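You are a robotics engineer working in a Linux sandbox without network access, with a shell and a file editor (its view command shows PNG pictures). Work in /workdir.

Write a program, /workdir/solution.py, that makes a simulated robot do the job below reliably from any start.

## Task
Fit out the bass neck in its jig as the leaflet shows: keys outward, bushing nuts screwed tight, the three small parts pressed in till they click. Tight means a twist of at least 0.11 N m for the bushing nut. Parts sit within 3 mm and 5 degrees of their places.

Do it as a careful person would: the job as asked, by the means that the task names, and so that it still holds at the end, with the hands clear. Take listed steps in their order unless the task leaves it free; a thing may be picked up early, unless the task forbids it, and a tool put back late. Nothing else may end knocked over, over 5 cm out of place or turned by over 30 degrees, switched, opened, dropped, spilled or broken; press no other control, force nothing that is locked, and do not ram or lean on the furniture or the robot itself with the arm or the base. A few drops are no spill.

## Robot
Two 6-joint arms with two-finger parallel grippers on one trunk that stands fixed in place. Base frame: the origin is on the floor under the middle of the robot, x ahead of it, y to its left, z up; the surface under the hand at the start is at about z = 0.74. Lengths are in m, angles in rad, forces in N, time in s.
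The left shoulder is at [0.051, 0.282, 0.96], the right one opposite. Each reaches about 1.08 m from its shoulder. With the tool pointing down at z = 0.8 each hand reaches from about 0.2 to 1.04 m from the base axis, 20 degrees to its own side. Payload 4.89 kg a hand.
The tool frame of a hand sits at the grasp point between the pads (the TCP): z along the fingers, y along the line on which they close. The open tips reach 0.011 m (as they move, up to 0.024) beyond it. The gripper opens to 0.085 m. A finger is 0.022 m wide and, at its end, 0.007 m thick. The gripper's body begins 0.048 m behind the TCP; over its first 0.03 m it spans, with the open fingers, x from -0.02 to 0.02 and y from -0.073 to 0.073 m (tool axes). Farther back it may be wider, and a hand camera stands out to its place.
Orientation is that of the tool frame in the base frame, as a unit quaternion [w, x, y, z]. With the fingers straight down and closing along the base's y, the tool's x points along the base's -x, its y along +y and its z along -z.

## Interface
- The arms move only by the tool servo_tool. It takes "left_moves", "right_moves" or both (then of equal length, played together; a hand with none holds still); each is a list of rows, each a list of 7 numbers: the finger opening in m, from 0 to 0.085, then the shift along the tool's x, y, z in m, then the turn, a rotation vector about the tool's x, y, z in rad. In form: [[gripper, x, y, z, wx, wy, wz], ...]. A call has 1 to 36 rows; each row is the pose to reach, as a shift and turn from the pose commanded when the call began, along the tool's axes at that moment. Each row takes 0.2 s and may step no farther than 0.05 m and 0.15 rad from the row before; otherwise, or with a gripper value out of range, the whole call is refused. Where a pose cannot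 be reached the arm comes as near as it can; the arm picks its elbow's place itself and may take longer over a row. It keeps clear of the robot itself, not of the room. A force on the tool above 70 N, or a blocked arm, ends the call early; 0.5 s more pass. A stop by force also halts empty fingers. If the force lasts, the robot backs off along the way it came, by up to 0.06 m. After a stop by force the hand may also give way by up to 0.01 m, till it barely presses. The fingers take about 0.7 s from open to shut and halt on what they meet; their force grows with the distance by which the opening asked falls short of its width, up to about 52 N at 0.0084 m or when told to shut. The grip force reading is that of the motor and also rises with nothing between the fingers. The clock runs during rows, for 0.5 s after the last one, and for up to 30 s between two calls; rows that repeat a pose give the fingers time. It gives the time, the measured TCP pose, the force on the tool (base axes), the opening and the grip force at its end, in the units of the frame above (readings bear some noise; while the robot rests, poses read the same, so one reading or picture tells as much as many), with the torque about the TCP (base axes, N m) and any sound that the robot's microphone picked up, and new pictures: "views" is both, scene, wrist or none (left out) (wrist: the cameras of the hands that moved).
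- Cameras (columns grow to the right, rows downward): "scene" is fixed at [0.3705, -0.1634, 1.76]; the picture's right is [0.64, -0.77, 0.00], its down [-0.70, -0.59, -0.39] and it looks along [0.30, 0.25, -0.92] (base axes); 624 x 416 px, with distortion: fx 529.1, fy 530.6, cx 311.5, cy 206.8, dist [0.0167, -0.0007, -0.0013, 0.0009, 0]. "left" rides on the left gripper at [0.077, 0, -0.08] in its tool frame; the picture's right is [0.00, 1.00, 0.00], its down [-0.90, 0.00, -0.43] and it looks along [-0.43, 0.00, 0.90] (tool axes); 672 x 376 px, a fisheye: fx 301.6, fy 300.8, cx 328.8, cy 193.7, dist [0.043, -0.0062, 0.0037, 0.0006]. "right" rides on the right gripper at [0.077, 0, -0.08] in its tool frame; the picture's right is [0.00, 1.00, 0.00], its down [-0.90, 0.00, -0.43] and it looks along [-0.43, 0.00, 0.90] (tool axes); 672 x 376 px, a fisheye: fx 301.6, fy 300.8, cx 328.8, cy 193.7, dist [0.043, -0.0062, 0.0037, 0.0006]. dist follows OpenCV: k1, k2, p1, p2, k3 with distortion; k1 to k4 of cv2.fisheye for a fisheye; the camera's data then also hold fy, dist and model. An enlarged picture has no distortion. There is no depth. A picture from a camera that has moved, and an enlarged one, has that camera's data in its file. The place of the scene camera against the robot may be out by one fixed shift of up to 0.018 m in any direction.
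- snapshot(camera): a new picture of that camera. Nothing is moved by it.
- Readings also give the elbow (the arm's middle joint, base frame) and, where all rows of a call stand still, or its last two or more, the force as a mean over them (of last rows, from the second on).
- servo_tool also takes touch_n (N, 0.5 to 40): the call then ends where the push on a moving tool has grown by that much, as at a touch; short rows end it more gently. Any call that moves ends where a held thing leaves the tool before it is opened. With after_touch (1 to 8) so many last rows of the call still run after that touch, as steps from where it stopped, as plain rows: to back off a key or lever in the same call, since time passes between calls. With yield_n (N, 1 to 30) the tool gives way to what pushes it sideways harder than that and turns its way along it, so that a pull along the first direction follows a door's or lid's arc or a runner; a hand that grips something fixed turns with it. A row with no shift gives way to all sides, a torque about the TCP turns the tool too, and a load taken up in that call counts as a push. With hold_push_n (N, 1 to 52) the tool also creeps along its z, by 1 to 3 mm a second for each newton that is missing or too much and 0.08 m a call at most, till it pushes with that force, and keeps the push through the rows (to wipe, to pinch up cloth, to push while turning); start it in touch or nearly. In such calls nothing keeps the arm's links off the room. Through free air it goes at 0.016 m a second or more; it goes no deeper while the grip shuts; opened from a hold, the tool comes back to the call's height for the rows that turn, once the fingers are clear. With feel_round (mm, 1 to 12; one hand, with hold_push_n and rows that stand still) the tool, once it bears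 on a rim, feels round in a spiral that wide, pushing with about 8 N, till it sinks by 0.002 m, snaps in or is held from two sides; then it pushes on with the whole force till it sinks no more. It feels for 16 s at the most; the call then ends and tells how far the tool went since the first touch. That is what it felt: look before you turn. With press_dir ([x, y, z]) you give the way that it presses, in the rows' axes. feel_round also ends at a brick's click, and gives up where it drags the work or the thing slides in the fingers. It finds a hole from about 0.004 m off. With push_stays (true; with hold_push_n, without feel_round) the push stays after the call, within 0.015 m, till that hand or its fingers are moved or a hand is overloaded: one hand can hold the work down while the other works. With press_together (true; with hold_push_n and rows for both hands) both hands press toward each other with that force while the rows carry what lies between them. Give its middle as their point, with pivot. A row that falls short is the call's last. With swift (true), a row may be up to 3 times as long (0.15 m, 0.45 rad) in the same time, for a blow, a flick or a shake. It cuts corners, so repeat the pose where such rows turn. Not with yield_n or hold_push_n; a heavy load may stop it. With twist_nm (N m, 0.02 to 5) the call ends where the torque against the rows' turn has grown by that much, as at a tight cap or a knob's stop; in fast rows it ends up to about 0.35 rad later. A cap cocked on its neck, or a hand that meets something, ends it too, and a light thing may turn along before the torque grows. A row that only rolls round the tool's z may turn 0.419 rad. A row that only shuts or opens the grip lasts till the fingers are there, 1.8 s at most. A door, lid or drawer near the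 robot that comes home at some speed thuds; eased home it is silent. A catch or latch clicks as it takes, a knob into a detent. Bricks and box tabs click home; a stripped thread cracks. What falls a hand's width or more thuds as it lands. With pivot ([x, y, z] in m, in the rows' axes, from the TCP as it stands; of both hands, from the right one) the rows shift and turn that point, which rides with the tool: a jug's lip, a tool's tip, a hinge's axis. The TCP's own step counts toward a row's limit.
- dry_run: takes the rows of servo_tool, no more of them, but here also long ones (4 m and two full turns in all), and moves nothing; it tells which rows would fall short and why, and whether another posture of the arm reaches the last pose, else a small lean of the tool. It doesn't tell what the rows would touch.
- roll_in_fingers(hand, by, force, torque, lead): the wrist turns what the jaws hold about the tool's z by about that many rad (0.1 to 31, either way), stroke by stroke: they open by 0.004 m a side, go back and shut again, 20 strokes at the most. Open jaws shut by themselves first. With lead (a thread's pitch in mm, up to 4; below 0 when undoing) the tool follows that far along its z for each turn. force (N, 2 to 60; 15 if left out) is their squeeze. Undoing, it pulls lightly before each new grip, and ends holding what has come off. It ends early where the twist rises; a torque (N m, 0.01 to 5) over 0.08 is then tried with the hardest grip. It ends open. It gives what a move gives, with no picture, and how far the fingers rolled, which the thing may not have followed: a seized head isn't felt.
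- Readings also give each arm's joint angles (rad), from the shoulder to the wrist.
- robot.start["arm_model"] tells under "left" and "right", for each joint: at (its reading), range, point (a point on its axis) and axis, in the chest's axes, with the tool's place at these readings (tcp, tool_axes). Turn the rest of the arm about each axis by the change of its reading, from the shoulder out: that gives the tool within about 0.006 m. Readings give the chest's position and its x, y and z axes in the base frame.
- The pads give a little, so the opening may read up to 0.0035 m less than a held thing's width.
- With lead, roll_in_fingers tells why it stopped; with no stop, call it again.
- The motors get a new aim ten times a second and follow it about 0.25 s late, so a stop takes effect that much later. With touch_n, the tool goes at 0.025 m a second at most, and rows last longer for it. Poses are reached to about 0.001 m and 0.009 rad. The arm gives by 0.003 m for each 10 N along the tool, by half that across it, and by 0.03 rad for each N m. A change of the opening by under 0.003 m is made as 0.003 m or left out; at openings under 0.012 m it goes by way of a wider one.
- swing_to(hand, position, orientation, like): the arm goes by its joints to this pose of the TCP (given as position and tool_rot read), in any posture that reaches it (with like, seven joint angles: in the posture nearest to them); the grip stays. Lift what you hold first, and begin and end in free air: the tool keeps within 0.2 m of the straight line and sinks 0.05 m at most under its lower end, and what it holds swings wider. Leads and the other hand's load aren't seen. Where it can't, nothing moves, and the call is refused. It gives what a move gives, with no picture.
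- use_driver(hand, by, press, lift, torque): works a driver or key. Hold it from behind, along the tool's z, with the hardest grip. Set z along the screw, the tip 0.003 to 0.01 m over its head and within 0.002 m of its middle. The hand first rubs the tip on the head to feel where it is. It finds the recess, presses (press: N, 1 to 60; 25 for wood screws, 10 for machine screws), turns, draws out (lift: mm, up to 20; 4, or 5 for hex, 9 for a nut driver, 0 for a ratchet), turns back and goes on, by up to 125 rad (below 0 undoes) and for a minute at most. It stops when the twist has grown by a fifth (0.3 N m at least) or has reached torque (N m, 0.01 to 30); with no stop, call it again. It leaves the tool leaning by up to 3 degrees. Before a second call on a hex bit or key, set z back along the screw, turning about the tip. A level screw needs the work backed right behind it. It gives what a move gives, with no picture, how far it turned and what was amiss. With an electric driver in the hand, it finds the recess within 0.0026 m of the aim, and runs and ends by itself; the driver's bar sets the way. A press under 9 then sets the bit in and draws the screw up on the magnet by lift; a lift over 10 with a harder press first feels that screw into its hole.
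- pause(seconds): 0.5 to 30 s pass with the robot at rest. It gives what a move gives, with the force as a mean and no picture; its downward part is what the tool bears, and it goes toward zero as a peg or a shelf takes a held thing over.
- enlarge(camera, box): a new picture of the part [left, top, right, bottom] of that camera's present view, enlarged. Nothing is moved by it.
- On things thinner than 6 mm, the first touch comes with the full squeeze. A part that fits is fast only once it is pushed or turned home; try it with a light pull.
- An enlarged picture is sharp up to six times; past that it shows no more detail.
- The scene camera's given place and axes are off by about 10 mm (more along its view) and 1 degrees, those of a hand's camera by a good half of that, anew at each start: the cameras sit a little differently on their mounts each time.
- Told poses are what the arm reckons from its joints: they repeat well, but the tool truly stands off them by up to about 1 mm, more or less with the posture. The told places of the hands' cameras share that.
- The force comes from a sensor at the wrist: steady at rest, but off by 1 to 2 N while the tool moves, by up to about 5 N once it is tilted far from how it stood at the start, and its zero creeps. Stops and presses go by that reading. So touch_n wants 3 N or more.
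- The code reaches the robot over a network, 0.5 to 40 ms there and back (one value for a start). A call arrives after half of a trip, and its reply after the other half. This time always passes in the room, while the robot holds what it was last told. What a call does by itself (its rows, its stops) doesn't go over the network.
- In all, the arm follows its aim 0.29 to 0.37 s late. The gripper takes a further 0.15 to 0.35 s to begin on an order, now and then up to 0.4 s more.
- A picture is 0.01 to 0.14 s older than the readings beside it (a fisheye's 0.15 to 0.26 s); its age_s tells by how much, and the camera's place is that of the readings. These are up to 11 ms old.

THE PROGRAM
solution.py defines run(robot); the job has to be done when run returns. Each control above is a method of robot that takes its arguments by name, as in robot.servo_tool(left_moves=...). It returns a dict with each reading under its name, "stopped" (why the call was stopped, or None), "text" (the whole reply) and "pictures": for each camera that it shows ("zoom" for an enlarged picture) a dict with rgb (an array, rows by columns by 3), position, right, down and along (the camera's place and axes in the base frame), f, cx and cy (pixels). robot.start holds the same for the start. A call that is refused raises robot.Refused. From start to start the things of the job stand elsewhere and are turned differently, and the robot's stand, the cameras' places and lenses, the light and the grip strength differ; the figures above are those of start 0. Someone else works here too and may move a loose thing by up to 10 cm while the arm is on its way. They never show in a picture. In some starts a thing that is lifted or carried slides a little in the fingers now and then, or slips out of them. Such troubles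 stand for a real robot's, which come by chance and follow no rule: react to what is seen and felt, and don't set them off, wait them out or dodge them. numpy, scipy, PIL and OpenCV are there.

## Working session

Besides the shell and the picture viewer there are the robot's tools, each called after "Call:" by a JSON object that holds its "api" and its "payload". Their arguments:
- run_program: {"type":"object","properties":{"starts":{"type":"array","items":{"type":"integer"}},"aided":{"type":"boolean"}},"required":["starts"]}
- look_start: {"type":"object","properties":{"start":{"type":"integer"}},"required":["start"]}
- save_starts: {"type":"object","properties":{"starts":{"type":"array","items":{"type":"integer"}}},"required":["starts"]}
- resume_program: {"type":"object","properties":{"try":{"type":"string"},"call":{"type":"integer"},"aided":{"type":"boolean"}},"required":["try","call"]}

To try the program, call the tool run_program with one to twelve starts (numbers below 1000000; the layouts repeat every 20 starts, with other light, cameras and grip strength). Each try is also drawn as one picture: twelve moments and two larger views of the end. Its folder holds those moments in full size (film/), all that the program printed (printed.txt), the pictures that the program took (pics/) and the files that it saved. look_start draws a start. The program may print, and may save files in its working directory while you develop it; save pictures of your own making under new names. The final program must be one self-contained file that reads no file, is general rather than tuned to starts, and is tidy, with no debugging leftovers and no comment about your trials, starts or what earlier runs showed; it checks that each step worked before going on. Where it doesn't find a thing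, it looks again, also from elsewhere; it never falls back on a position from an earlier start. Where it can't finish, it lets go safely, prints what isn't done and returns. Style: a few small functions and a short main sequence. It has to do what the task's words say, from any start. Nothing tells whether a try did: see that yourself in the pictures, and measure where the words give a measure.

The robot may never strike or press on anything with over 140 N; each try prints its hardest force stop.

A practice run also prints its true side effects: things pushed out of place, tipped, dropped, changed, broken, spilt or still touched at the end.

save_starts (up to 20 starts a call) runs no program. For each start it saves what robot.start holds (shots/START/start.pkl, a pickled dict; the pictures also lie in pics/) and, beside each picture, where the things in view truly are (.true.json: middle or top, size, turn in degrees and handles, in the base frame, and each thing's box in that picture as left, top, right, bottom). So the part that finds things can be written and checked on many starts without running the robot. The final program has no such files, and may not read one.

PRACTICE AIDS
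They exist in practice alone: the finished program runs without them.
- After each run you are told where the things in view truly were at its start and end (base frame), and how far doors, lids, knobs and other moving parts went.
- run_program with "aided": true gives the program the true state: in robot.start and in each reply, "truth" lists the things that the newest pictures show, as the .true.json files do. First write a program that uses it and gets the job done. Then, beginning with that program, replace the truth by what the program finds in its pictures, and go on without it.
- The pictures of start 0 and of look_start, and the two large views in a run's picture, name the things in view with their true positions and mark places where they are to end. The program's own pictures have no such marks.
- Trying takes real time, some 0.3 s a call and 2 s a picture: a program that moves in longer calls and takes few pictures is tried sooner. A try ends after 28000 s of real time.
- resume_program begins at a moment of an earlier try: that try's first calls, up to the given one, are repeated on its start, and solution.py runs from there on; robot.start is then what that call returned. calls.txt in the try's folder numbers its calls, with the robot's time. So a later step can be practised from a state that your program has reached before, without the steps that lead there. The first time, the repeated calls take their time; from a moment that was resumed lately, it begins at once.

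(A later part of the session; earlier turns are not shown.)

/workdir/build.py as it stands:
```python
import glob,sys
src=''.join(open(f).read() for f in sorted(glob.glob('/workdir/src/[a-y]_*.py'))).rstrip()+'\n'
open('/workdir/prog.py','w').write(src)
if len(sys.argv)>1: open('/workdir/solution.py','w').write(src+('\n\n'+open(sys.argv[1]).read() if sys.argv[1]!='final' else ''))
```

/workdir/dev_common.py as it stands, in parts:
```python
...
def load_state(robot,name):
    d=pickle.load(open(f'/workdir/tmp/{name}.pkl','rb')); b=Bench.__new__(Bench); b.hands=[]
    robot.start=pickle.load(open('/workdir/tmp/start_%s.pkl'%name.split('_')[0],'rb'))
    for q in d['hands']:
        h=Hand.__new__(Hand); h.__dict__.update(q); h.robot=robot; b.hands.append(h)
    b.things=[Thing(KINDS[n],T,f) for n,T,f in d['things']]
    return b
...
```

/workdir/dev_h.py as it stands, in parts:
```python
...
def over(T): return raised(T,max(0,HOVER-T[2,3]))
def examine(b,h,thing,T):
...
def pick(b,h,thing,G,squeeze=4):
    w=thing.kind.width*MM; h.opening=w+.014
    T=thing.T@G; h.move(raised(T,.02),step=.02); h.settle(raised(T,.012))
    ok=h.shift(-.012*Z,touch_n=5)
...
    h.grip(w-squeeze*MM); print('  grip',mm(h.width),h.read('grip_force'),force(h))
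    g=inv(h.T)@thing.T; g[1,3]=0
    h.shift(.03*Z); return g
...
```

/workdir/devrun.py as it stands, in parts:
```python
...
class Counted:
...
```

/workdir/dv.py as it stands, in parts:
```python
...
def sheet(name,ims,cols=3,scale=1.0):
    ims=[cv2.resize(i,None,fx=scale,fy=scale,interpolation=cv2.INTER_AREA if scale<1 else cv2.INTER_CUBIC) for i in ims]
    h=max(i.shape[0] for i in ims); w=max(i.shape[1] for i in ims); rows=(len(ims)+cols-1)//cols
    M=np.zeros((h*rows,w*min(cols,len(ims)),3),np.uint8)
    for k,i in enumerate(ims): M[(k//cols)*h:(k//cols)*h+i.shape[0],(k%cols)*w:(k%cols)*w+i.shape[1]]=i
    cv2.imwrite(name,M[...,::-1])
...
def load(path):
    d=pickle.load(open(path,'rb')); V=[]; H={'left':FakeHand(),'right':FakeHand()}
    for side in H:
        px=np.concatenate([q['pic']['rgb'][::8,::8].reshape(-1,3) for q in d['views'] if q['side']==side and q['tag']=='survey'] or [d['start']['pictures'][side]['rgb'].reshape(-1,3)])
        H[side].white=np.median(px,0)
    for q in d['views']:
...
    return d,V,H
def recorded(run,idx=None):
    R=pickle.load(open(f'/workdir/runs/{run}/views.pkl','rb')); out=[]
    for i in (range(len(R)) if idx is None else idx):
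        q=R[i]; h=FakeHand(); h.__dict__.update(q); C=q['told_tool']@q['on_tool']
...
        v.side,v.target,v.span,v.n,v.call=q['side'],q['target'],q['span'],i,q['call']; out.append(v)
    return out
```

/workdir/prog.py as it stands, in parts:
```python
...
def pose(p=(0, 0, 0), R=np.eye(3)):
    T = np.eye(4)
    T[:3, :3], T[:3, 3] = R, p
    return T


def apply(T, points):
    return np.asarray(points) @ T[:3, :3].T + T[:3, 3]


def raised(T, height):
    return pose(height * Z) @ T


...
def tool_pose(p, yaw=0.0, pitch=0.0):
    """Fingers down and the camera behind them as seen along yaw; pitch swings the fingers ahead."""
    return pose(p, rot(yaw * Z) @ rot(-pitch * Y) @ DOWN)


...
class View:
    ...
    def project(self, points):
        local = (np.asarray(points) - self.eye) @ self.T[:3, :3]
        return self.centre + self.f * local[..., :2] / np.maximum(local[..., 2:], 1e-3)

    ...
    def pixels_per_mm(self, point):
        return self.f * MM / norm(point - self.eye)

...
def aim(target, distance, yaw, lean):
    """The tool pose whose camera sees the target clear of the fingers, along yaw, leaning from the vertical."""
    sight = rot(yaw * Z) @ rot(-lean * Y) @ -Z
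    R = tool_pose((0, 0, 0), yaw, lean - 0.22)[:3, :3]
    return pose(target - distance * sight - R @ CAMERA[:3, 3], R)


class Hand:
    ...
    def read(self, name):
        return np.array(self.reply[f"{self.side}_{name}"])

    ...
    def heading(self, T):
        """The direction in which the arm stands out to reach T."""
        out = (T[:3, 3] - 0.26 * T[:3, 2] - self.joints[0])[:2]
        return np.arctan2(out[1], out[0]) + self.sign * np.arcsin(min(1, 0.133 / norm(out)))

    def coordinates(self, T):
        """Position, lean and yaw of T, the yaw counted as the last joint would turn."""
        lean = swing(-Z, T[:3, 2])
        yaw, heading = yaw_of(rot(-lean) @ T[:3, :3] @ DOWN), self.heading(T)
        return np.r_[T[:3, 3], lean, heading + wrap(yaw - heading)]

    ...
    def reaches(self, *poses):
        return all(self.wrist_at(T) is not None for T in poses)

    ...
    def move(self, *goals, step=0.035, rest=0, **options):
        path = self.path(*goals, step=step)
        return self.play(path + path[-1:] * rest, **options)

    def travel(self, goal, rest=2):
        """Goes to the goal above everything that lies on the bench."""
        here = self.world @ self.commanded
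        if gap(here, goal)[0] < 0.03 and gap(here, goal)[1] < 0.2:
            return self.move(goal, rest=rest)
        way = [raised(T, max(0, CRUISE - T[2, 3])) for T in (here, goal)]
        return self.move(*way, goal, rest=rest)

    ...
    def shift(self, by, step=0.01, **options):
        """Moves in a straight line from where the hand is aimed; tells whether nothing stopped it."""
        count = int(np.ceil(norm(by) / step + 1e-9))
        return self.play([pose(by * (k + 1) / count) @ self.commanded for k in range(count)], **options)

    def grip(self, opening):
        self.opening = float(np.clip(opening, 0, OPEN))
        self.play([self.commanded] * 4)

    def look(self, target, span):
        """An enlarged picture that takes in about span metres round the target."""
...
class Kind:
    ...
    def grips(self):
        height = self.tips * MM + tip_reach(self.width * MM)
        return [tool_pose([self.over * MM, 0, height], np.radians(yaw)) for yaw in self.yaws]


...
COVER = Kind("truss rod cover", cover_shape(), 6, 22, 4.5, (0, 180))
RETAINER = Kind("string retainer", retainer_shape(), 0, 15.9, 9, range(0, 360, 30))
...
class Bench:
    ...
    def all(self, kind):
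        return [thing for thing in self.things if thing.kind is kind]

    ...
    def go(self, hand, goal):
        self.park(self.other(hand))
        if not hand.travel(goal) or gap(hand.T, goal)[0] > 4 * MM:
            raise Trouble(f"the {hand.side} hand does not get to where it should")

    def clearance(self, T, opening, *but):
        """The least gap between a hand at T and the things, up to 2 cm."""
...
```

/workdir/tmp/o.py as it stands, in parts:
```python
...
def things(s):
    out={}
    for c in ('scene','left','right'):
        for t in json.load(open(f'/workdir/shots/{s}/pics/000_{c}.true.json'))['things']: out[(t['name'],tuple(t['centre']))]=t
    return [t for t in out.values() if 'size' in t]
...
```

```bash
cd /workdir && cat src/e_jig.py src/f_bench.py dev_common.py dev_h.py dv.py
```

```text
# ---------------------------------------------------------------- the jig, and the cameras' mounts

def plan(T, half, step):
    """A square grid of points in the plane z = 0 of T, rows along y and columns along x."""
    ticks = np.arange(-half, half + step / 2, step)
    return apply(T, np.stack([*np.meshgrid(ticks, ticks), np.zeros((len(ticks),) * 2)], -1))


def spot_jig(view, around, half):
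    """The pose of the jig near a point, by the blue plate and the wood in and beside it; None if it isn't there."""
    step = 3 * MM
    grid = plan(pose([*around[:2], TABLE + 24 * MM]), half, step)
    colour = view.sample(view.rgb, grid) / view.white + 0.05
    blue = (np.log(colour[..., 2] / colour[..., 1]) / 0.3).clip(0, 1) * view.shows(grid)
    wood = (np.log(colour[..., 0] / colour[..., 2]) / 0.4).clip(0, 1) * view.shows(grid)
    best, T = 0.55, None
    for yaw in np.arange(0, 2 * np.pi, 0.07):
        x, y, _ = np.moveaxis(plan(pose(R=rot(-yaw * Z)), 0.15, step) / MM, -1, 0)
        pocket = (abs(abs(x) - 26) < 13) & (abs(abs(y) - 25) < 13)
        plate, arm = (abs(x) < 62) & (abs(y) < 92) & ~pocket, (x > 70) & (abs(y) < 36)
        rim = (abs(x) < 80) & (abs(y) < 110) & ~plate & ~pocket
        terms = (blue, plate, 0.8), (blue, pocket, -0.4), (blue, rim, -0.4), (wood, arm, 0.2)
        score = sum(weight * cv2.filter2D(image, -1, mask / mask.sum(), borderType=cv2.BORDER_CONSTANT)
                    for image, mask, weight in terms)
        if score.max() > best:
            best, T = score.max(), pose(grid.reshape(-1, 3)[score.argmax()] - 24 * MM * Z, rot(yaw * Z))
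    return T


def calibrate(views, guess):
    """The error of a camera's mount, and the pose of the jig as that arm reckons it."""
    found = []
    for view in views:
        T = spot_jig(view, guess[:3, 3], 0.17)
        if T is not None:
            T = refine([view], JIG, T, [0.02, 0.02, 0.01, 0.01, 0.01, 0.1] * np.ones(6), (6, 4, 3, 2, 1.5, 1))
            if evidence([view], JIG, T, reach=1) > 0.4:
                found.append((view, view.matches(JIG, T, 2)))
    if len(found) < 4:
        raise Trouble("the jig's plate is not seen well enough to measure by")
    slack = np.array([0.02] * 6 + [0.1, 0.1, 0.002, 0.002, 0.002, 1])

    def misfits(x):
        for view in views:
            view.place(np.eye(4), x[:6])
        T = guess @ pose(x[6:9], rot(x[9:]))
        return np.concatenate([view.misfit(T, *match[:3]) * match[3] for view, match in found] + [x / slack])

    x = least_squares(misfits, np.zeros(12), x_scale=0.01).x
    for reach in (3, 2, 1.5):
        x = least_squares(misfits, x, x_scale=0.01, loss="cauchy", f_scale=0.5).x
        misfits(x)
        found = [(view, view.matches(JIG, guess @ pose(x[6:9], rot(x[9:])), reach)) for view, _ in found]
    return x[:6], guess @ pose(x[6:9], rot(x[9:]))


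# ---------------------------------------------------------------- the things on the bench

@dataclass(eq=False)
class Kind:
    """A sort of thing, and how it is held for fitting: over which point of its foot, how wide it
    is there, how high the fingertips stand (all in millimetres) and at which yaws of the tool."""
    name: str
    shape: Shape
    over: float = 0
    width: float = 0
    tips: float = 0
    yaws: tuple = ()

    def grips(self):
        height = self.tips * MM + tip_reach(self.width * MM)
        return [tool_pose([self.over * MM, 0, height], np.radians(yaw)) for yaw in self.yaws]


JIG_KIND = Kind("jig", JIG)
BOARD_KIND = Kind("parts board", BOARD)
NECK_KIND = Kind("bass neck", NECK, 225, 47.4, 5, (0, 180))
HEAD = Kind("machine head", head_shape(), 0, 9.5, 26, range(0, 360, 30))
NUT = Kind("bushing nut", nut_shape(), 0, 16, 7, range(30, 360, 60))
STRING_NUT = Kind("string nut", string_nut_shape(), 0, 6, 6.5, (90, 270))
COVER = Kind("truss rod cover", cover_shape(), 6, 22, 4.5, (0, 180))
RETAINER = Kind("string retainer", retainer_shape(), 0, 15.9, 9, range(0, 360, 30))


@dataclass(eq=False)
class Thing:
    kind: Kind
    T: np.ndarray
    fitted: bool = False

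    @property
    def middle(self):
        return apply(self.T, self.kind.shape.middle)


class Bench:
    """Both hands, and what is known to lie before them."""

    def __init__(self, robot):
        self.hands = [Hand(robot, "left"), Hand(robot, "right")]
        self.things = []

    def all(self, kind):
        return [thing for thing in self.things if thing.kind is kind]

    def solids(self, near, *but, within=0.12):
        """The shapes and poses of the things near a point."""
        return [(t.kind.shape, t.T) for t in self.things
                if t not in but and norm(t.middle - near) < t.kind.shape.radius + within]

    def other(self, hand):
        return self.hands[hand is self.hands[0]]

    def park(self, hand):
        home = tool_pose([0.42, 0.6 * hand.sign, 1.05])
        if gap(hand.T, home)[0] > 0.02:
            hand.travel(home, rest=0)

    def go(self, hand, goal):
        self.park(self.other(hand))
        if not hand.travel(goal) or gap(hand.T, goal)[0] > 4 * MM:
            raise Trouble(f"the {hand.side} hand does not get to where it should")

    def clearance(self, T, opening, *but):
        """The least gap between a hand at T and the things, up to 2 cm."""
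        hand = hand_shape(round(opening / MM), whole=True)
        points = apply(T, np.r_[hand.points, hand.samples[:, :3]])
        gaps = [0.02, 4 * (points[:, 2].min() - TABLE)]
        for shape, place in self.solids(T[:3, 3], *but, within=0.2):
            local = apply(inv(place), points)
            local = local[np.all((local > shape.points.min(0) - 0.02) & (local < shape.points.max(0) + 0.02), 1)]
            if len(local):
                gaps += [shape.distance(local, 4).min(), hand.distance(apply(inv(T) @ place, shape.points)).min()]
        return min(gaps)


import sys, pickle; sys.path.insert(0,'/workdir')
from devrun import Counted
from dv import sheet, draw, cut
KINDS={k.name:k for k in (JIG_KIND,BOARD_KIND,NECK_KIND,HEAD,NUT,STRING_NUT,COVER,RETAINER)}
def save_state(b,name):
    pickle.dump(dict(hands=[{k:v for k,v in h.__dict__.items() if k!='robot'} for h in b.hands],things=[(t.kind.name,t.T,t.fitted) for t in b.things]),open(f'/workdir/tmp/{name}.pkl','wb'))
    print('saved',name,'at call',b.hands[0].robot.n)
def load_state(robot,name):
    d=pickle.load(open(f'/workdir/tmp/{name}.pkl','rb')); b=Bench.__new__(Bench); b.hands=[]
    robot.start=pickle.load(open('/workdir/tmp/start_%s.pkl'%name.split('_')[0],'rb'))
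    for q in d['hands']:
        h=Hand.__new__(Hand); h.__dict__.update(q); h.robot=robot; b.hands.append(h)
    b.things=[Thing(KINDS[n],T,f) for n,T,f in d['things']]
    return b
def mm(v): return (np.asarray(v)*1e3).round(2)
def pp(T): return f"{mm(T[:3,3])} yaw {np.degrees(yaw_of(T)):.2f} tilt {np.degrees(tilt_of(T)):.2f}"
def force(h): return h.read('contact_force').round(1)
import json
def truth_things(start):
    sys.path.insert(0,'/workdir/tmp'); from o import things
    out=[]
    for t in things(start%20):
        k=KINDS.get(t['name'])
        if k is None: continue
        R=rot(np.radians(t['yaw'])*Z)@rot(np.radians(t['tilt'])*Y)
        out.append(Thing(k,pose(np.array(t['centre'])-R@k.shape.middle,R)))
    return out
NS=[0]
def snap(name,views,items,half=None,P=None,others=()):
    ims=[draw(v,items,others=others) for v in views]
    NS[0]+=1; sheet(f'd{NS[0]:02d}_{name}.png',ims,len(ims))
REC=[]
_look=Hand.look
def _rec(self,target,span):
    v=_look(self,target,span); v.side=self.side
    cv2.imwrite(f'v{len(REC):03d}.png',v.rgb[...,::-1],[cv2.IMWRITE_PNG_COMPRESSION,1])
    REC.append(dict(f=v.f,centre=v.centre,told_tool=v.told_tool,on_tool=v.on_tool,width=self.width,white=self.white,world=self.world,mount=self.mount,side=self.side,target=np.array(target),span=span,call=self.robot.n))
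    v.n=len(REC)-1; pickle.dump(REC,open('views.pkl','wb')); return v
Hand.look=_rec
exec(open("/workdir/dev_common.py").read())
HOVER=TABLE+.1
def over(T): return raised(T,max(0,HOVER-T[2,3]))
def examine(b,h,thing,T):
    side=[over(T@pose(R=rot(a*Z))) for a in (1.57,-1.57)]
    side=min([S for S in side if h.reaches(S)],key=lambda S:abs(h.coordinates(S)[6]-h.coordinates(T)[6])+.1*abs(h.coordinates(S)[6]))
    views=[]
    for S in (side,over(T)):
        b.go(h,S); views.append(h.look(thing.middle,2*thing.kind.shape.radius+.03))
    sh=thing.kind.shape; oth=b.solids(thing.middle,thing)
    c=[thing.T]+[thing.T@pose(sh.middle,rot(np.pi*Z))@pose(-sh.middle)]
    c=[refine(views,sh,refine(views,sh,U,others=oth),LYING+[0,0,1.5*MM,0,0,0],(1,.7,.4,.3),oth) for U in c]
    e=[evidence(views,sh,U,oth) for U in c]; U=c[int(np.argmax(e))]
    0 and print('  examine',np.round(e,2),pp(U),'shift',mm(apply(U,sh.middle)-thing.middle)); snap('ex',views,[(sh,U)]); thing.T=U
def pick(b,h,thing,G,squeeze=4):
    w=thing.kind.width*MM; h.opening=w+.014
    T=thing.T@G; h.move(raised(T,.02),step=.02); h.settle(raised(T,.012))
    ok=h.shift(-.012*Z,touch_n=5)
    0 and print('  down',ok,h.reply['stopped'],mm(h.T[:3,3]-T[:3,3]),force(h))
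    h.grip(w-squeeze*MM); print('  grip',mm(h.width),h.read('grip_force'),force(h))
    g=inv(h.T)@thing.T; g[1,3]=0
    h.shift(.03*Z); return g
def in_hand(b,h,thing,g,base,span):
    sh=thing.kind.shape; v=h.look(apply(h.T@g,sh.middle*[0,0,.5]),span); oth=b.solids(thing.middle,thing)
    pad=h.T@pose(.012*Z)
    poses=[pad@pose(R=rot([0,p,y]))@inv(pad)@h.T@g for p in (0,-.08,.08,-.16,.16) for y in (0,-.07,.07)]
    c=scan([v],sh,poses,np.arange(-.008,.008,.0005)[:,None]*h.T[:3,0],oth)
    c=[refine([v],sh,U,np.array([3*MM,.5*MM,.3*MM,.004,.03,.1]),(1,.7,.4,.3),oth,frame=pad) for U in [h.T@g]+[U for _,U in c[:3]]]
    e=[evidence([v],sh,U,oth,.3) for U in c]; U=c[int(np.argmax(e))]
    B=refine([v],base.kind.shape,base.T,np.array([2*MM,2*MM,.05*MM,1e-4,1e-4,.005]),(1.5,1,.6,.4),b.solids(thing.middle,thing,base)+[(sh,U)],frame=pose(U[:3,3]))
    g2=inv(h.T)@U; d=g2@inv(g)
    print('  in hand',v.n,np.round(e,2),'d',mm(g2[:3,3]-g[:3,3]),mm(rotvec(d)),'base d',mm(apply(B@inv(base.T),U[:3,3])-U[:3,3]),'e %.2f'%evidence([v],base.kind.shape,B,[(sh,U)]))
    snap('hand',[v],[(sh,U),(base.kind.shape,B)]); return g2,B
def extra(r): return [l for l in r['text'].split('\n') if not l.startswith(('left_','right_','chest','time_s'))]
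"dev helpers"
import pickle, json, time
import numpy as np, cv2
from prog import *
np.set_printoptions(suppress=True,precision=4,linewidth=170)
def sheet(name,ims,cols=3,scale=1.0):
    ims=[cv2.resize(i,None,fx=scale,fy=scale,interpolation=cv2.INTER_AREA if scale<1 else cv2.INTER_CUBIC) for i in ims]
    h=max(i.shape[0] for i in ims); w=max(i.shape[1] for i in ims); rows=(len(ims)+cols-1)//cols
    M=np.zeros((h*rows,w*min(cols,len(ims)),3),np.uint8)
    for k,i in enumerate(ims): M[(k//cols)*h:(k//cols)*h+i.shape[0],(k%cols)*w:(k%cols)*w+i.shape[1]]=i
    cv2.imwrite(name,M[...,::-1])
def draw(v,items,k=1,im=None,others=()):
    im=cv2.resize(v.rgb,None,fx=k,fy=k,interpolation=cv2.INTER_CUBIC) if im is None else im
    cols=[(255,0,255),(0,255,0),(0,255,255),(255,255,0),(255,80,0)]
    for n,(shape,T) in enumerate(items):
        for p in v.outline(shape,T,others)[1]: cv2.circle(im,tuple(int(round(16*((c+.5)*k-.5))) for c in p),9,cols[n%5],-1,cv2.LINE_AA,4)
    return im
def cut(v,im,P,half,k=1):
    c=(v.project(P)*k).astype(int); im=cv2.copyMakeBorder(im,half,half,half,half,0); c=np.clip(c,0,im.shape[0]-2*half)
    return im[c[1]:c[1]+2*half,c[0]:c[0]+2*half]
class FakeHand:
    def __init__(s): s.world,s.mount,s.white,s.width=np.eye(4),np.zeros(6),np.ones(3),.085
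def load(path):
    d=pickle.load(open(path,'rb')); V=[]; H={'left':FakeHand(),'right':FakeHand()}
    for side in H:
        px=np.concatenate([q['pic']['rgb'][::8,::8].reshape(-1,3) for q in d['views'] if q['side']==side and q['tag']=='survey'] or [d['start']['pictures'][side]['rgb'].reshape(-1,3)])
        H[side].white=np.median(px,0)
    for q in d['views']:
        H[q['side']].width=q['width']; v=View(q['pic'],q['tool'][:3,:3],H[q['side']]); v.side,v.tag=q['side'],q['tag']; V.append(v)
    return d,V,H
def recorded(run,idx=None):
    R=pickle.load(open(f'/workdir/runs/{run}/views.pkl','rb')); out=[]
    for i in (range(len(R)) if idx is None else idx):
        q=R[i]; h=FakeHand(); h.__dict__.update(q); C=q['told_tool']@q['on_tool']
        v=View(dict(rgb=cv2.imread(f'/workdir/runs/{run}/v{i:03d}.png')[...,::-1].copy(),f=q['f'],cx=q['centre'][0],cy=q['centre'][1],position=C[:3,3],right=C[:3,0],down=C[:3,1],along=C[:3,2]),q['told_tool'][:3,:3],h)
        v.side,v.target,v.span,v.n,v.call=q['side'],q['target'],q['span'],i,q['call']; out.append(v)
    return out
```

```bash
cd /workdir && cat dev_g.py dev_d.py dev_e.py dev_f.py dev_a.py devrun.py; cat runs/016_start0/printed.txt; cat tmp/o.py; ls runs/016_start0; python3 - <<'E'
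import json
d=json.load(open('shots/0/pics/000_scene.true.json'))
print(type(d))
for t in (d if isinstance(d,list) else d.get('things',d)): print(t)
E
```

```text
exec(open('/workdir/dev_h.py').read())
def run(robot):
    robot=Counted(robot); b=load_state(robot,'s0_neck'); L,R=b.hands; jig=b.things[0]; neck=b.all(NECK_KIND)[0]
    neck.T=jig.T@pose([0,.0007,.032])
    for k,(kind,seat) in enumerate(((COVER,pose([.081,0,.0093])),(RETAINER,pose([.052,0,.007])))):
        h=L; thing=b.all(kind)[0]
        examine(b,h,thing,tool_pose(thing.T[:3,3],h.heading(thing.T@tool_pose((0,0,0)))))
        if kind is RETAINER: thing.T=pose(thing.T[:3,3],jig.T[:3,:3])
        G=min(kind.grips(),key=lambda G:-50*min(b.clearance(thing.T@G,.036,thing),b.clearance(neck.T@seat@G,.036,thing,neck),.008)+.05*abs(h.coordinates(thing.T@G)[6])+.05*abs(h.coordinates(neck.T@seat@G)[6]))
        print(kind.name,'yaw',np.degrees(yaw_of(G@pose(R=DOWN))),b.clearance(thing.T@G,.036,thing))
        b.go(h,over(thing.T@G)); g=pick(b,h,thing,G)
        b.go(h,raised(neck.T@seat@inv(g),.045)); h.move(raised(neck.T@seat@inv(g),.018),step=.02,rest=2)
        g,B=in_hand(b,h,thing,g,neck,.1)
        goal=B@seat@inv(g); h.settle(raised(goal,.010)); print('  hover',mm(h.T[:3,3]-goal[:3,3]),force(h))
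        ok=h.shift(-.012*Z,step=.002,touch_n=4); print('  on',ok,mm(h.T[:3,3]-goal[:3,3]),force(h),extra(h.reply)[:-1]); in_hand(b,h,thing,g,neck,.1)
        h.play([h.commanded]*2,hold_push_n=10,feel_round=3); print('  felt',mm(h.T[:3,3]-goal[:3,3]),force(h),extra(h.reply)); in_hand(b,h,thing,g,neck,.1)
        h.grip(kind.width*MM+.01); h.shift(.025*Z)
        def measure():
            v=h.look((B@seat)[:3,3],.08); sh=kind.shape
            U=refine([v],sh,scan([v],sh,[B@seat],np.arange(-.002,.008,.0005)[:,None]*Z)[0][1],np.array([.0002,.0002,.003,.03,.03,.05]),(1,.6,.4))
            print('   part',pp(inv(B@seat)@U),round(evidence([v],sh,U),2)); snap('part',[v],[(sh,U)])
        measure(); h.grip(0); top=apply(B@seat,[0,0,kind.shape.points[:,2].max()])
        T=pose(top+.024*Z,h.T[:3,:3]); h.settle(raised(T,.01)); print('  touch',h.shift(-.012*Z,step=.002,touch_n=4),mm(h.T[:3,3]-T[:3,3]),extra(h.reply)[:-1])
        for n in (10,20,30,40,48):
            h.play([h.commanded]*6,hold_push_n=n); h.commanded=h.told; print('  push',n,mm(h.T[:3,3]-T[:3,3]),force(h),h.read('mean force'),extra(h.reply),[k for k in h.reply if 'sound' in k or 'heard' in k])
        h.shift(.025*Z); h.grip(.035); measure(); thing.T=B@seat
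    save_state(b,'s0_small')
exec(open('/workdir/dev_h.py').read())
def run(robot):
    robot=Counted(robot); b=Bench(robot); L,R=b.hands
    pickle.dump(dict(robot.start),open('/workdir/tmp/start_s0.pkl','wb'))
    b.go(L,aim(np.array([.62,.1,TABLE]),.4,0,.2)); v=L.look([.62,.1,TABLE],.55); v.white=np.median(v.rgb.reshape(-1,3),0)
    J=spot_jig(v,[.62,.1],.35); P=J[:3,3]+24*MM*Z; jig=None
    for h in (L,R):
        views=[]; y=h.heading(tool_pose(P)); b.park(b.other(h))
        poses=[tool_pose(P+.2*Z,y+a) for a in (2.35,.8,-.8,-2.35)]+[tool_pose(P+.05*Z,y+a) for a in (-2.35,-.8,.8,2.35)]
        poses+=[tool_pose(P+.13*Z+d*Y,y) for d in (-.09,.09)]+[aim(P,.24,y+a,.8) for a in (-.7,.7)]
        for k,T in enumerate(poses):
            if not h.reaches(T): print('skip',k); continue
            if k==0: b.go(h,T)
            else: h.move(T,rest=2)
            views.append(h.look(P,.25))
        h.white=np.median(np.concatenate([v.rgb[::8,::8].reshape(-1,3) for v in views[:4]]),0)
        for v in views: v.white=L.white if 0 else np.median(v.rgb[::8,::8].reshape(-1,3)*0+robot.start['pictures'][h.side]['rgb'][94:280,200:470].reshape(-1,3).mean(0),0)
        h.mount,T=calibrate(views,J); print(h.side,mm(h.mount),pp(T),h.white,views[0].white)
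        if jig is None: jig=pose([*T[:2,3],TABLE],rot(yaw_of(T)*Z))
        h.world=pose(jig[:3,3]-T[:3,3])
    b.things=[Thing(JIG_KIND,jig)]
    save_state(b,'s0_cal')
    jig=b.things[0]; b.things+=truth_things(0)
    for thing,(x,y),miss in zip(b.all(HEAD),POSTS,np.zeros((4,3))):
        seat=pose([x*MM,y*MM,18*MM],rot((y<0)*np.pi*Z)); h=L if thing.T[1,3]>0 else R
        examine(b,h,thing,tool_pose(thing.T[:3,3],h.heading(thing.T@tool_pose((0,0,0)))))
        def cost(G):
            A,B=thing.T@G,jig.T@seat@G
            if not h.reaches(A,B): return 9
            return -50*min(b.clearance(A,.025,thing),b.clearance(B,.025,thing),.008)+.05*(abs(h.coordinates(A)[6])+abs(h.coordinates(B)[6]))+.2*max(0,G[1,0])
        G=min(HEAD.grips(),key=cost); print(h.side,'yaw',np.degrees(yaw_of(G@pose(R=DOWN))),cost(G))
        b.go(h,over(thing.T@G)); g=pick(b,h,thing,G)
        b.go(h,raised(jig.T@seat@inv(g),.065)); h.move(raised(jig.T@seat@inv(g),.014),step=.02,rest=2)
        g,B=in_hand(b,h,thing,g,jig,.13)
        goal=B@seat@inv(g); h.settle(pose(miss)@raised(goal,.008)); print('  hover',mm(h.T[:3,3]-goal[:3,3]),mm(rotvec(h.T@inv(goal))),force(h))
        ok=h.shift(-.010*Z,step=.002,touch_n=4); print('  in',ok,mm(h.T[:3,3]-goal[:3,3]),force(h))
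        if h.T[2,3]-goal[2,3]>.003:
            in_hand(b,h,thing,g,jig,.13); t=h.reply['time_s']
            h.play([h.commanded]*2,hold_push_n=10,feel_round=4); print('  felt',h.reply['text'][-300:],h.reply['time_s']-t,mm(h.T[:3,3]-goal[:3,3]),force(h)); h.commanded=h.told
            in_hand(b,h,thing,g,jig,.13)
        h.grip(.025); h.shift(.04*Z); thing.T=jig.T@seat; thing.fitted=True
        v=h.look(thing.middle,.13); U=refine([v],HEAD.shape,thing.T); print('  after',pp(inv(thing.T)@U),evidence([v],HEAD.shape,U)); snap('after',[v],[(HEAD.shape,thing.T),(JIG,jig.T)])
    save_state(b,'s0_heads')

    neck=b.all(NECK_KIND)[0]; h=R; sh=NECK
    views=[]
    for x in (.02,.2,.36):
        P=apply(neck.T,[x,0,.02]); b.go(h,aim(P,.25,0,.45)); views.append(h.look(P,.25))
    neck.T=refine(views,sh,neck.T,reaches=(4,3,2,1,.6,.4)); print('neck',pp(neck.T),evidence(views,sh,neck.T)); snap('neck',views,[(sh,neck.T)])
    save_state(b,'s0_neck0')
exec(open('/workdir/dev_h.py').read())
def run(robot):
    robot=Counted(robot); b=load_state(robot,'s0_neck0'); L,R=b.hands; jig=b.things[0]; neck=b.all(NECK_KIND)[0]; h=R; sh=NECK
    neck.T=pose([.8607,.0456,.7405],rot(np.radians(-92.25)*Z)); seat=pose([0,0,.032])
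    G=min(NECK_KIND.grips(),key=lambda G:abs(h.coordinates(neck.T@G)[6])); print(yaw_of(G@pose(R=DOWN)),h.reaches(neck.T@G,jig.T@seat@G))
    T=neck.T@G; h.opening=.07; b.go(h,over(T)); h.settle(raised(T,.02)); print(h.shift(-.02*Z,touch_n=5),force(h),h.read('wrist_torque'))
    h.grip(0); print('grip',h.width,h.read('grip_force'),force(h),h.read('wrist_torque'))
    g=inv(h.T)@neck.T
    def held(g):
        v=h.look(apply(h.T,[.025,0,0]),.2)
        U=refine([v],sh,h.T@g,np.array([3*MM,1*MM,2*MM,.02,.05,.02]),(2,1.2,.7,.4,.3),frame=h.T); g2=inv(v.tool)@U
        print(' held',v.n,round(evidence([v],sh,U),2),mm((g2@inv(g))[:3,3]),mm(rotvec(g2@inv(g)))); snap('neckhand',[v],[(sh,U),(JIG,jig.T)]); return g2
    g=held(g)
    h.shift(.03*Z); h.play([h.commanded]*3); print('lifted',force(h),h.read('wrist_torque'),h.T[:3,3]); g=held(g)
    h.move(raised(h.T,.08),step=.02); goal=jig.T@seat@inv(g); h.move(raised(goal,.08),raised(goal,.047),step=.02,rest=2); g=held(g)
    goal=jig.T@seat@inv(g); h.settle(raised(goal,.045)); print('hover',pp(inv(jig.T)@h.T@g))
    ok=h.shift(-.048*Z,step=.004,touch_n=6); print('down',ok,pp(inv(jig.T)@h.T@g),force(h),h.read('wrist_torque')); g=held(g)
    h.grip(.07); h.shift(.06*Z); neck.T=jig.T@seat
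    views=[]
    for x in (.38,.03):
        P=apply(neck.T,[x,0,.02]); b.go(h,aim(P,.2,0,.3)); views.append(h.look(P,.2))
    neck.T=refine(views,sh,neck.T,LOOSE,(3,2,1,.6,.4),b.solids(neck.middle,neck)); print('neck',pp(inv(jig.T)@neck.T),evidence(views,sh,neck.T)); snap('neck',views,[(sh,neck.T)])
    save_state(b,'s0_neck')
exec(open('/workdir/dev_h.py').read())
def extra(r): return [l for l in r['text'].split('\n') if not l.startswith(('left_','right_','chest','time_s'))]
def run(robot):
    robot=Counted(robot); b=load_state(robot,'s0_neck'); L,R=b.hands; jig=b.things[0]; neck=b.all(NECK_KIND)[0]
    neck.T=jig.T@pose([0,.0007,.032]); nuts=b.all(NUT)
    for k,(thing,(x,y)) in enumerate(zip(nuts[:2],POSTS)):
        h=L; seat=pose([x*MM,y*MM,9.7*MM])
        examine(b,h,thing,tool_pose(thing.T[:3,3],h.heading(thing.T@tool_pose((0,0,0)))))
        G=min(NUT.grips(),key=lambda G:-50*min(b.clearance(thing.T@G,.03,thing),.008)+.05*abs(h.coordinates(thing.T@G)[6]))
        b.go(h,over(thing.T@G)); g=pick(b,h,thing,G)
        P=(neck.T@seat)[:3,3]; seat=inv(neck.T)@tool_pose(P+G[2,3]*Z,-.5)@inv(G)
        b.go(h,raised(neck.T@seat@inv(g),.036))
        g,B=in_hand(b,h,thing,g,neck,.1)
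        goal=B@seat@inv(g); h.settle(raised(goal,.032)); print('  hover',mm(h.T[:3,3]-goal[:3,3]),force(h))
        ok=h.shift(-.034*Z,step=.004,touch_n=4); print('  on',ok,mm(h.T[:3,3]-goal[:3,3]),force(h)); g,B=in_hand(b,h,thing,g,neck,.1)
        save_state(b,f's0_nut{k}')
        for n in range(5):
            t=h.reply['time_s']; h.reply=robot.roll_in_fingers(hand=h.side,by=6.28 if k==0 else 31,lead=1.0,torque=.16); h.commanded=h.told
            print('  roll',round(h.reply['time_s']-t),mm(h.T[:3,3]-goal[:3,3]),round(yaw_of(h.T@inv(goal)),2),force(h),h.width,extra(h.reply))
            if n==0: print({k:v for k,v in h.reply.items() if not k.startswith(('left_','right_','chest','text'))})
            v=h.look(P,.08); U=refine([v],NUT.shape,scan([v],NUT.shape,[B@seat@pose(R=rot(a*Z)) for a in np.arange(0,1.05,.1)],np.arange(-.002,.012,.0005)[:,None]*Z)[0][1],np.array([.0003,.0003,.003,.01,.01,.3]),(1,.6,.4))
            print('   nut',pp(inv(B@seat)@U),round(evidence([v],NUT.shape,U),2)); snap('roll',[v],[(NUT.shape,U)])
            if 'twist' in h.reply['text'].split('chest axes')[-1] and 'no stop' not in h.reply['text']: break
        h.opening=.03; h.shift(.05*Z); thing.T=B@seat
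    save_state(b,'s0_nuts2')
exec(open('/workdir/dev_common.py').read())
import json
def run(robot):
    robot=Counted(robot); b=Bench(robot); L,R=b.hands
    pickle.dump(dict(robot.start),open('/workdir/tmp/start_s0.pkl','wb'))
    b.go(L,aim(np.array([.62,.1,TABLE]),.4,0,.2)); v=L.look([.62,.1,TABLE],.55); v.white=np.median(v.rgb.reshape(-1,3),0)
    J=spot_jig(v,[.62,.1],.35); P=J[:3,3]+24*MM*Z; jig=None
    for h in (L,R):
        views=[]; y=h.heading(tool_pose(P)); b.park(b.other(h))
        poses=[tool_pose(P+.2*Z,y+a) for a in (2.35,.8,-.8,-2.35)]+[tool_pose(P+.05*Z,y+a) for a in (-2.35,-.8,.8,2.35)]
        poses+=[tool_pose(P+.13*Z+d*Y,y) for d in (-.09,.09)]+[aim(P,.24,y+a,.8) for a in (-.7,.7)]
        for k,T in enumerate(poses):
            if not h.reaches(T): print('skip',k); continue
            if k==0: b.go(h,T)
            else: h.move(T,rest=2)
            views.append(h.look(P,.25))
        h.white=np.median(np.concatenate([v.rgb[::8,::8].reshape(-1,3) for v in views[:4]]),0)
        for v in views: v.white=L.white if 0 else np.median(v.rgb[::8,::8].reshape(-1,3)*0+robot.start['pictures'][h.side]['rgb'][94:280,200:470].reshape(-1,3).mean(0),0)
        h.mount,T=calibrate(views,J); print(h.side,mm(h.mount),pp(T),h.white,views[0].white)
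        if jig is None: jig=pose([*T[:2,3],TABLE],rot(yaw_of(T)*Z))
        h.world=pose(jig[:3,3]-T[:3,3])
        h.grip(.02); v=h.look(apply(h.T,[0,0,.005]),.08); snap('fing',[v],[]); h.grip(.085)
    b.things=[Thing(JIG_KIND,jig)]
    save_state(b,'s0_cal')
"dev-only helpers for runs"
import pickle, numpy as np, cv2, time
class Counted:
    def __init__(s,robot): s.__dict__.update(r=robot,n=0,start=robot.start,Refused=robot.Refused,last=robot.start)
    def __getattr__(s,name):
        f=getattr(s.r,name)
        def g(**k):
            s.n+=1; s.last=f(**k); return s.last
        return g
truss rod cover yaw 180.0 0.02
  grip 21.8 18.4 [-0.7  0.4 -0.3]
  in hand 2 [0.72 0.72 0.73 0.63] d [-0.47  0.19 -0.13] [-0.53 40.24  7.16] base d [0.26 0.2  0.01] e 0.82
  hover [-0.27 -0.57 10.98] [-0.5 -0.1 -0.2]
  on False [-0.07 -0.47  6.38] [-0.8 -0.1  0.7] ["left joints allow a turn about the tool's z of: [4.887, -1.047]"]
  in hand 3 [0.72 0.66 0.62 0.66] d [ 0.15  0.21 -0.22] [ -2.25   3.1  -16.36] base d [0.02 0.49 0.03] e 0.84
  felt [-0.49  2.64  1.48] [-3.6 -2.1  7.3] ["left joints allow a turn about the tool's z of: [4.887, -1.047]", 'the left tool went since the first touch: [-0.0003, 0.0032, -0.0048]']
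  in hand 4 [0.46 0.62 0.64 0.57] d [-3.13  0.16 -2.23] [   4.37 -218.63  -27.17] base d [-0.61 -0.05 -0.  ] e 0.84
   part [-0.14 -0.2   8.13] yaw 0.72 tilt 2.08 0.71
  touch False [0.01 0.47 6.26] ["left joints allow a turn about the tool's z of: [4.887, -1.047]"]
  push 10 [0.01 0.27 5.96] [-2.8  1.1  8.9] [-2.96  0.88  8.98] ["left joints allow a turn about the tool's z of: [4.887, -1.047]"] []
  push 20 [0.11 0.07 5.76] [-5.8  2.3 20.4] [-5.52  1.89 18.48] ["left joints allow a turn about the tool's z of: [4.887, -1.047]"] []
  push 30 [-0.09  0.07  5.76] [-6.3  1.3 30.2] [-6.33  1.53 28.42] ["left joints allow a turn about the tool's z of: [4.887, -1.047]"] []
  push 40 [ 0.01 -0.03  5.66] [-8.7  2.4 40.3] [-8.48  2.12 38.49] ["left joints allow a turn about the tool's z of: [4.887, -1.047]"] []
  push 48 [ 0.11 -0.13  5.56] [-11.    3.3  48.4] [-10.73   3.13  46.96] ["left joints allow a turn about the tool's z of: [4.887, -1.047]"] []
   part [-0.03 -0.13  7.46] yaw 0.52 tilt 0.88 0.68
string retainer yaw 119.99999999999999 0.002624965759549708
  grip 16.4 20.1 [-8.8  4.   2.3]
  in hand 9 [0.47 0.61 0.61 0.59] d [ 0.2   0.17 -0.13] [  4.17 -86.56  23.7 ] base d [ 0.08 -0.08  0.03] e 0.64
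  hover [0.19 0.29 9.99] [-0.5  0.3 -0.4]
  on False [0.49 0.19 7.39] [-0.4  0.2  0. ] ["left joints allow a turn about the tool's z of: [3.84, -2.269]"]
  in hand 10 [0.66 0.65 0.63 0.67] d [ 0.46 -0.3   0.25] [ 1.1  57.78 11.63] base d [ 0.08 -0.43  0.02] e 0.69
  felt [-4.91 -4.02  4.29] [-2.7  0.8  7.6] ["left joints allow a turn about the tool's z of: [3.84, -2.269]", 'the left tool went since the first touch: [-0.0049, -0.0042, -0.0025]']
  in hand 11 [0.42 0.37 0.41 0.37] d [-0.19  0.26  0.08] [ -0.69  -5.62 -14.69] base d [ 0.41 -0.34  0.04] e 0.72
   part [ 0.28 -0.21 -0.41] yaw -0.35 tilt 1.48 0.44
  touch False [-0.08  0.17  5.42] ["left joints allow a turn about the tool's z of: [3.84, -2.269]"]
  push 10 [0.52 0.37 5.22] [-0.2  0.9 10.1] [-0.23  0.9   9.25] ["left joints allow a turn about the tool's z of: [3.84, -2.269]"] []
  push 20 [1.82 0.27 5.02] [ 1.5  2.1 19.5] [ 1.06  2.   17.8 ] ["left joints allow a turn about the tool's z of: [3.84, -2.269]"] []
  push 30 [4.82 1.47 3.72] [ 7.   6.8 30. ] [ 5.73  5.91 27.01] ["left joints allow a turn about the tool's z of: [3.84, -2.269]"] []
  push 40 [4.82 1.77 3.52] [ 6.   9.1 38.5] [ 6.3   8.59 37.47] ["left joints allow a turn about the tool's z of: [3.84, -2.269]"] []
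  push 48 [4.82 1.57 3.52] [ 4.3  9.3 46.4] [ 4.92  9.12 45.73] ["left joints allow a turn about the tool's z of: [3.84, -2.269]"] []
   part [0.   0.06 5.  ] yaw 0.19 tilt 0.20 0.33
saved s0_small at call 105
import json,numpy as np
def things(s):
    out={}
    for c in ('scene','left','right'):
        for t in json.load(open(f'/workdir/shots/{s}/pics/000_{c}.true.json'))['things']: out[(t['name'],tuple(t['centre']))]=t
    return [t for t in out.values() if 'size' in t]
if __name__=='__main__':
  small=('machine head','bushing nut','string nut','truss rod cover','string retainer')
  print({t['name']:t['size'] for s in range(20) for t in things(s) if t['name'] not in small})
  for s in range(20):
    T=things(s); row=[]
    for o in T:
        if o['name'] in small or o['name'] in('parts board',): continue
        a=np.radians(o['yaw']); R=np.array([[np.cos(a),np.sin(a)],[-np.sin(a),np.cos(a)]])
        ds=[(np.linalg.norm((abs(R@(np.array(p['centre'][:2])-o['centre'][:2]))-np.array(o['size'][:2])/2).clip(0)),p['name']) for p in T if p['name'] in small]
        d,n=min(ds)
        if d<.11: row.append(f"{o['name'][:18]}:{d*1e3:.0f}({n[:8]})")
    print(s,len([p for p in T if p['name'] in small]),row)
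calls.txt
d01_ex.png
d02_hand.png
d03_hand.png
d04_hand.png
d05_part.png
d06_part.png
d07_ex.png
d08_hand.png
d09_hand.png
d10_hand.png
d11_part.png
d12_part.png
film
film.png
pics
printed.txt
solution.py
v000.png
v001.png
v002.png
v003.png
v004.png
v005.png
v006.png
v007.png
v008.png
v009.png
v010.png
v011.png
v012.png
v013.png
views.pkl
<class 'dict'>
{'name': 'bass neck', 'centre': [0.852, -0.143, 0.752], 'size': [0.504, 0.081, 0.025], 'yaw': -92.0, 'tilt': 0, 'foot_top_z': [0.74, 0.765], 'box': [354, 152, 575, 331]}
{'name': 'machine head', 'centre': [0.557, 0.3, 0.766], 'size': [0.03, 0.072, 0.053], 'yaw': 11.0, 'tilt': 0, 'foot_top_z': [0.74, 0.793], 'box': [178, 196, 213, 222]}
{'name': 'machine head', 'centre': [0.527, 0.037, 0.766], 'size': [0.03, 0.072, 0.053], 'yaw': 172.0, 'tilt': 0, 'foot_top_z': [0.74, 0.793], 'box': [264, 283, 297, 317]}
{'name': 'machine head', 'centre': [0.733, -0.308, 0.766], 'size': [0.03, 0.072, 0.053], 'yaw': 85.0, 'tilt': 0, 'foot_top_z': [0.74, 0.793], 'box': [478, 316, 510, 352]}
{'name': 'machine head', 'centre': [0.612, -0.299, 0.766], 'size': [0.03, 0.072, 0.053], 'yaw': 46.0, 'tilt': 0, 'foot_top_z': [0.74, 0.793], 'box': [461, 373, 475, 391]}
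{'name': 'bushing nut', 'centre': [0.58, 0.039, 0.748], 'size': [0.022, 0.022, 0.016], 'yaw': -167.0, 'tilt': 0, 'foot_top_z': [0.74, 0.755], 'box': [293, 274, 304, 285]}
{'name': 'bushing nut', 'centre': [0.645, 0.37, 0.748], 'size': [0.022, 0.022, 0.016], 'yaw': -40.0, 'tilt': 0, 'foot_top_z': [0.74, 0.755], 'box': [196, 156, 206, 166]}
{'name': 'bushing nut', 'centre': [0.844, 0.142, 0.748], 'size': [0.022, 0.022, 0.016], 'yaw': -134.0, 'tilt': 0, 'foot_top_z': [0.74, 0.755], 'box': [336, 153, 346, 163]}
{'name': 'bushing nut', 'centre': [0.571, -0.04, 0.748], 'size': [0.022, 0.022, 0.016], 'yaw': -160.0, 'tilt': 0, 'foot_top_z': [0.74, 0.755], 'box': [321, 303, 332, 315]}
{'name': 'string nut', 'centre': [0.861, 0.208, 0.743], 'size': [0.006, 0.043, 0.011], 'yaw': -142.0, 'tilt': 90, 'foot_top_z': [0.74, 0.746], 'box': [312, 134, 332, 141]}
{'name': 'truss rod cover', 'centre': [0.498, 0.157, 0.744], 'size': [0.034, 0.022, 0.008], 'yaw': -152.0, 'tilt': 0, 'foot_top_z': [0.74, 0.748], 'box': [217, 265, 231, 283]}
{'name': 'string retainer', 'centre': [0.617, 0.079, 0.749], 'size': [0.016, 0.016, 0.019], 'yaw': -111.0, 'tilt': 0, 'foot_top_z': [0.74, 0.759], 'box': [291, 247, 299, 256]}
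{'name': 'parts board', 'centre': [0.755, 0.321, 0.749], 'size': [0.104, 0.184, 0.019], 'yaw': -90.0, 'tilt': 0, 'foot_top_z': [0.74, 0.759], 'box': [205, 99, 297, 183]}
```

```bash
cd /workdir && python3 - <<'E'
from dv import *
V=recorded('016_start0')
for v in V: print(v.n,v.rgb.shape,v.f,v.eye,v.target,v.pixels_per_mm(v.target))
ims=[]
for i in (0,1,2,3,5,6):
    v=V[i]; h,w=v.rgb.shape[:2]; c=v.project(v.target).astype(int)
    im=cv2.copyMakeBorder(v.rgb,300,300,300,300,0)[c[1]+300-130:c[1]+300+130,c[0]+300-170:c[0]+300+170]
    ims.append(im)
sheet('tmp/m.png',ims,3,1.2)
E
```

```text
0 (672, 672, 3) 1728.9 [0.483  0.0891 0.9153] [0.498 0.157 0.744] 9.350861212254413
1 (672, 672, 3) 1746.9 [0.4288 0.1727 0.9149] [0.498 0.157 0.744] 9.438183819234222
2 (672, 672, 3) 845.0 [ 0.7187 -0.0044  0.9078] [0.7146 0.0707 0.8021] 6.51139058569568
3 (672, 672, 3) 844.1 [ 0.719  -0.0105  0.8923] [0.7146 0.0692 0.7896] 6.487495376670059
4 (672, 672, 3) 844.1 [ 0.7178 -0.0074  0.887 ] [0.7142 0.0725 0.7847] 6.5017691568068985
5 (672, 672, 3) 1243.1 [ 0.7191 -0.0073  0.9085] [0.7146 0.0698 0.7813] 8.355511728620469
6 (672, 672, 3) 1120.0 [ 0.7185 -0.0018  0.8944] [0.7146 0.0698 0.7813] 8.365624869856513
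7 (672, 672, 3) 1777.9 [0.596  0.0129 0.9185] [0.617 0.079 0.749] 9.705675882050365
8 (672, 672, 3) 1777.9 [0.5493 0.0994 0.918 ] [0.617 0.079 0.749] 9.706239930627701
9 (672, 672, 3) 833.3 [0.6547 0.0594 0.9086] [0.7146 0.0985 0.8023] 6.503018337067867
10 (672, 672, 3) 838.4 [0.6654 0.0616 0.9029] [0.7151 0.0988 0.7911] 6.557279762466194
11 (672, 672, 3) 838.4 [0.6598 0.0591 0.9002] [0.7098 0.0942 0.788 ] 6.5659722677901895
12 (672, 672, 3) 1307.9 [0.6593 0.0591 0.9213] [0.7145 0.0985 0.779 ] 8.300345447323398
13 (672, 672, 3) 1205.3 [0.662  0.0614 0.91  ] [0.7145 0.0985 0.779 ] 8.263422682698685
```

View /workdir/tmp/m.png

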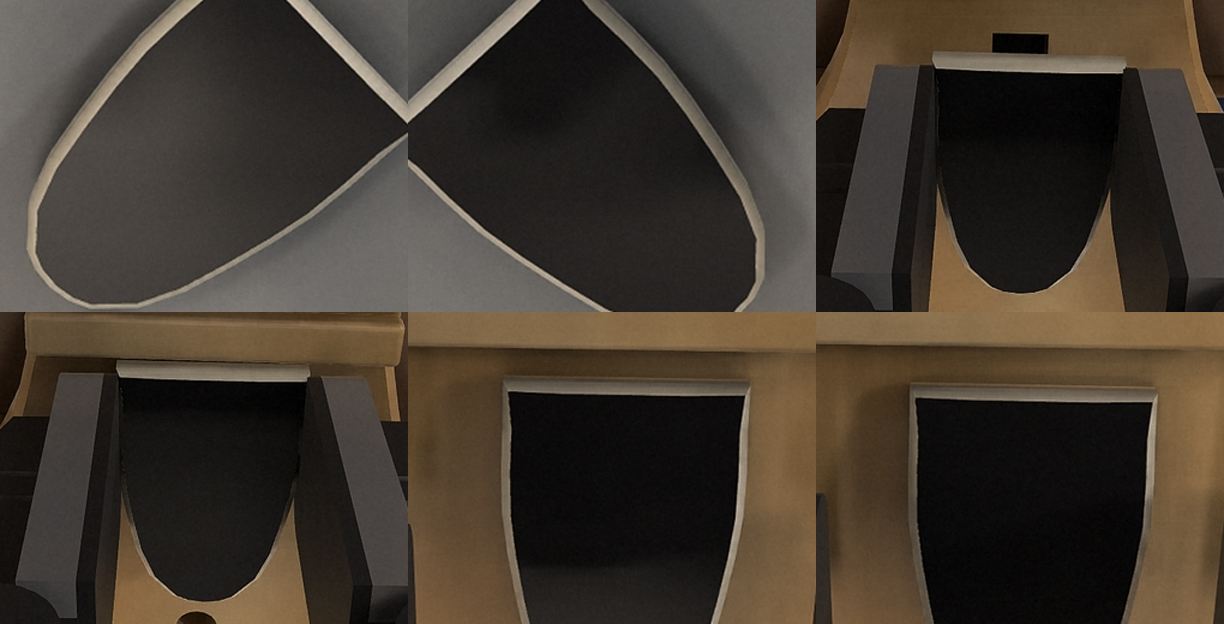

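```bash
cd /workdir && cat > dev_i.py <<'E'
exec(open('/workdir/dev_h.py').read())
def run(robot):
    robot=Counted(robot); b=load_state(robot,'s0_neck'); L,R=b.hands; jig=b.things[0]; neck=b.all(NECK_KIND)[0]
    neck.T=jig.T@pose([0,.0007,.032]); h=L
    for x,views in ((.052,[(0,.1),(0,.6)]),(.081,[(0,.1),(0,.6),(-1.2,.6),(1.2,.5)]),(.102,[(0,.1),(0,.7)])):
        P=apply(neck.T,[x,0,.0143])
        for y,l in views:
            T=aim(P,.15,y,l)
            if not h.reaches(T) or b.clearance(T,.085)<.004: print('skip',x,y,l); continue
            h.travel(T); v=h.look(P,.06); print(v.n,x,y,l)
    for kind in (COVER,RETAINER):
        thing=b.all(kind)[0]
        examine(b,h,thing,tool_pose(thing.T[:3,3],h.heading(thing.T@tool_pose((0,0,0)))))
        if kind is RETAINER: thing.T=pose(thing.T[:3,3],jig.T[:3,:3])
        G=min(kind.grips(),key=lambda G:-50*min(b.clearance(thing.T@G,.036,thing),.008)+.05*abs(h.coordinates(thing.T@G)[6]))
        b.go(h,over(thing.T@G)); back=thing.T@G; g=pick(b,h,thing,G,8); h.move(raised(h.T,.1))
        for yaw in (0,1.57,-1.2):
            h.move(tool_pose([.55,.05,1.0],yaw+.3),rest=2); P=apply(h.T@g,kind.shape.middle)
            for lean in (1.5,1.9):
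                T=aim(P,.17,1.3,lean)
                if not R.reaches(T): print('skip',lean); continue
                R.move(T,rest=2); v=R.look(P,.05); print(v.n,kind.name,yaw,lean,'held',(h.T@g).round(5).tolist())
        R.move(tool_pose([.42,-.4,1.05]))
        h.travel(raised(back,.02)); h.shift(-.02*Z,touch_n=4); h.grip(.04); h.shift(.04*Z)
E
python3 build.py dev_i.py
```

```text
(no output)
```

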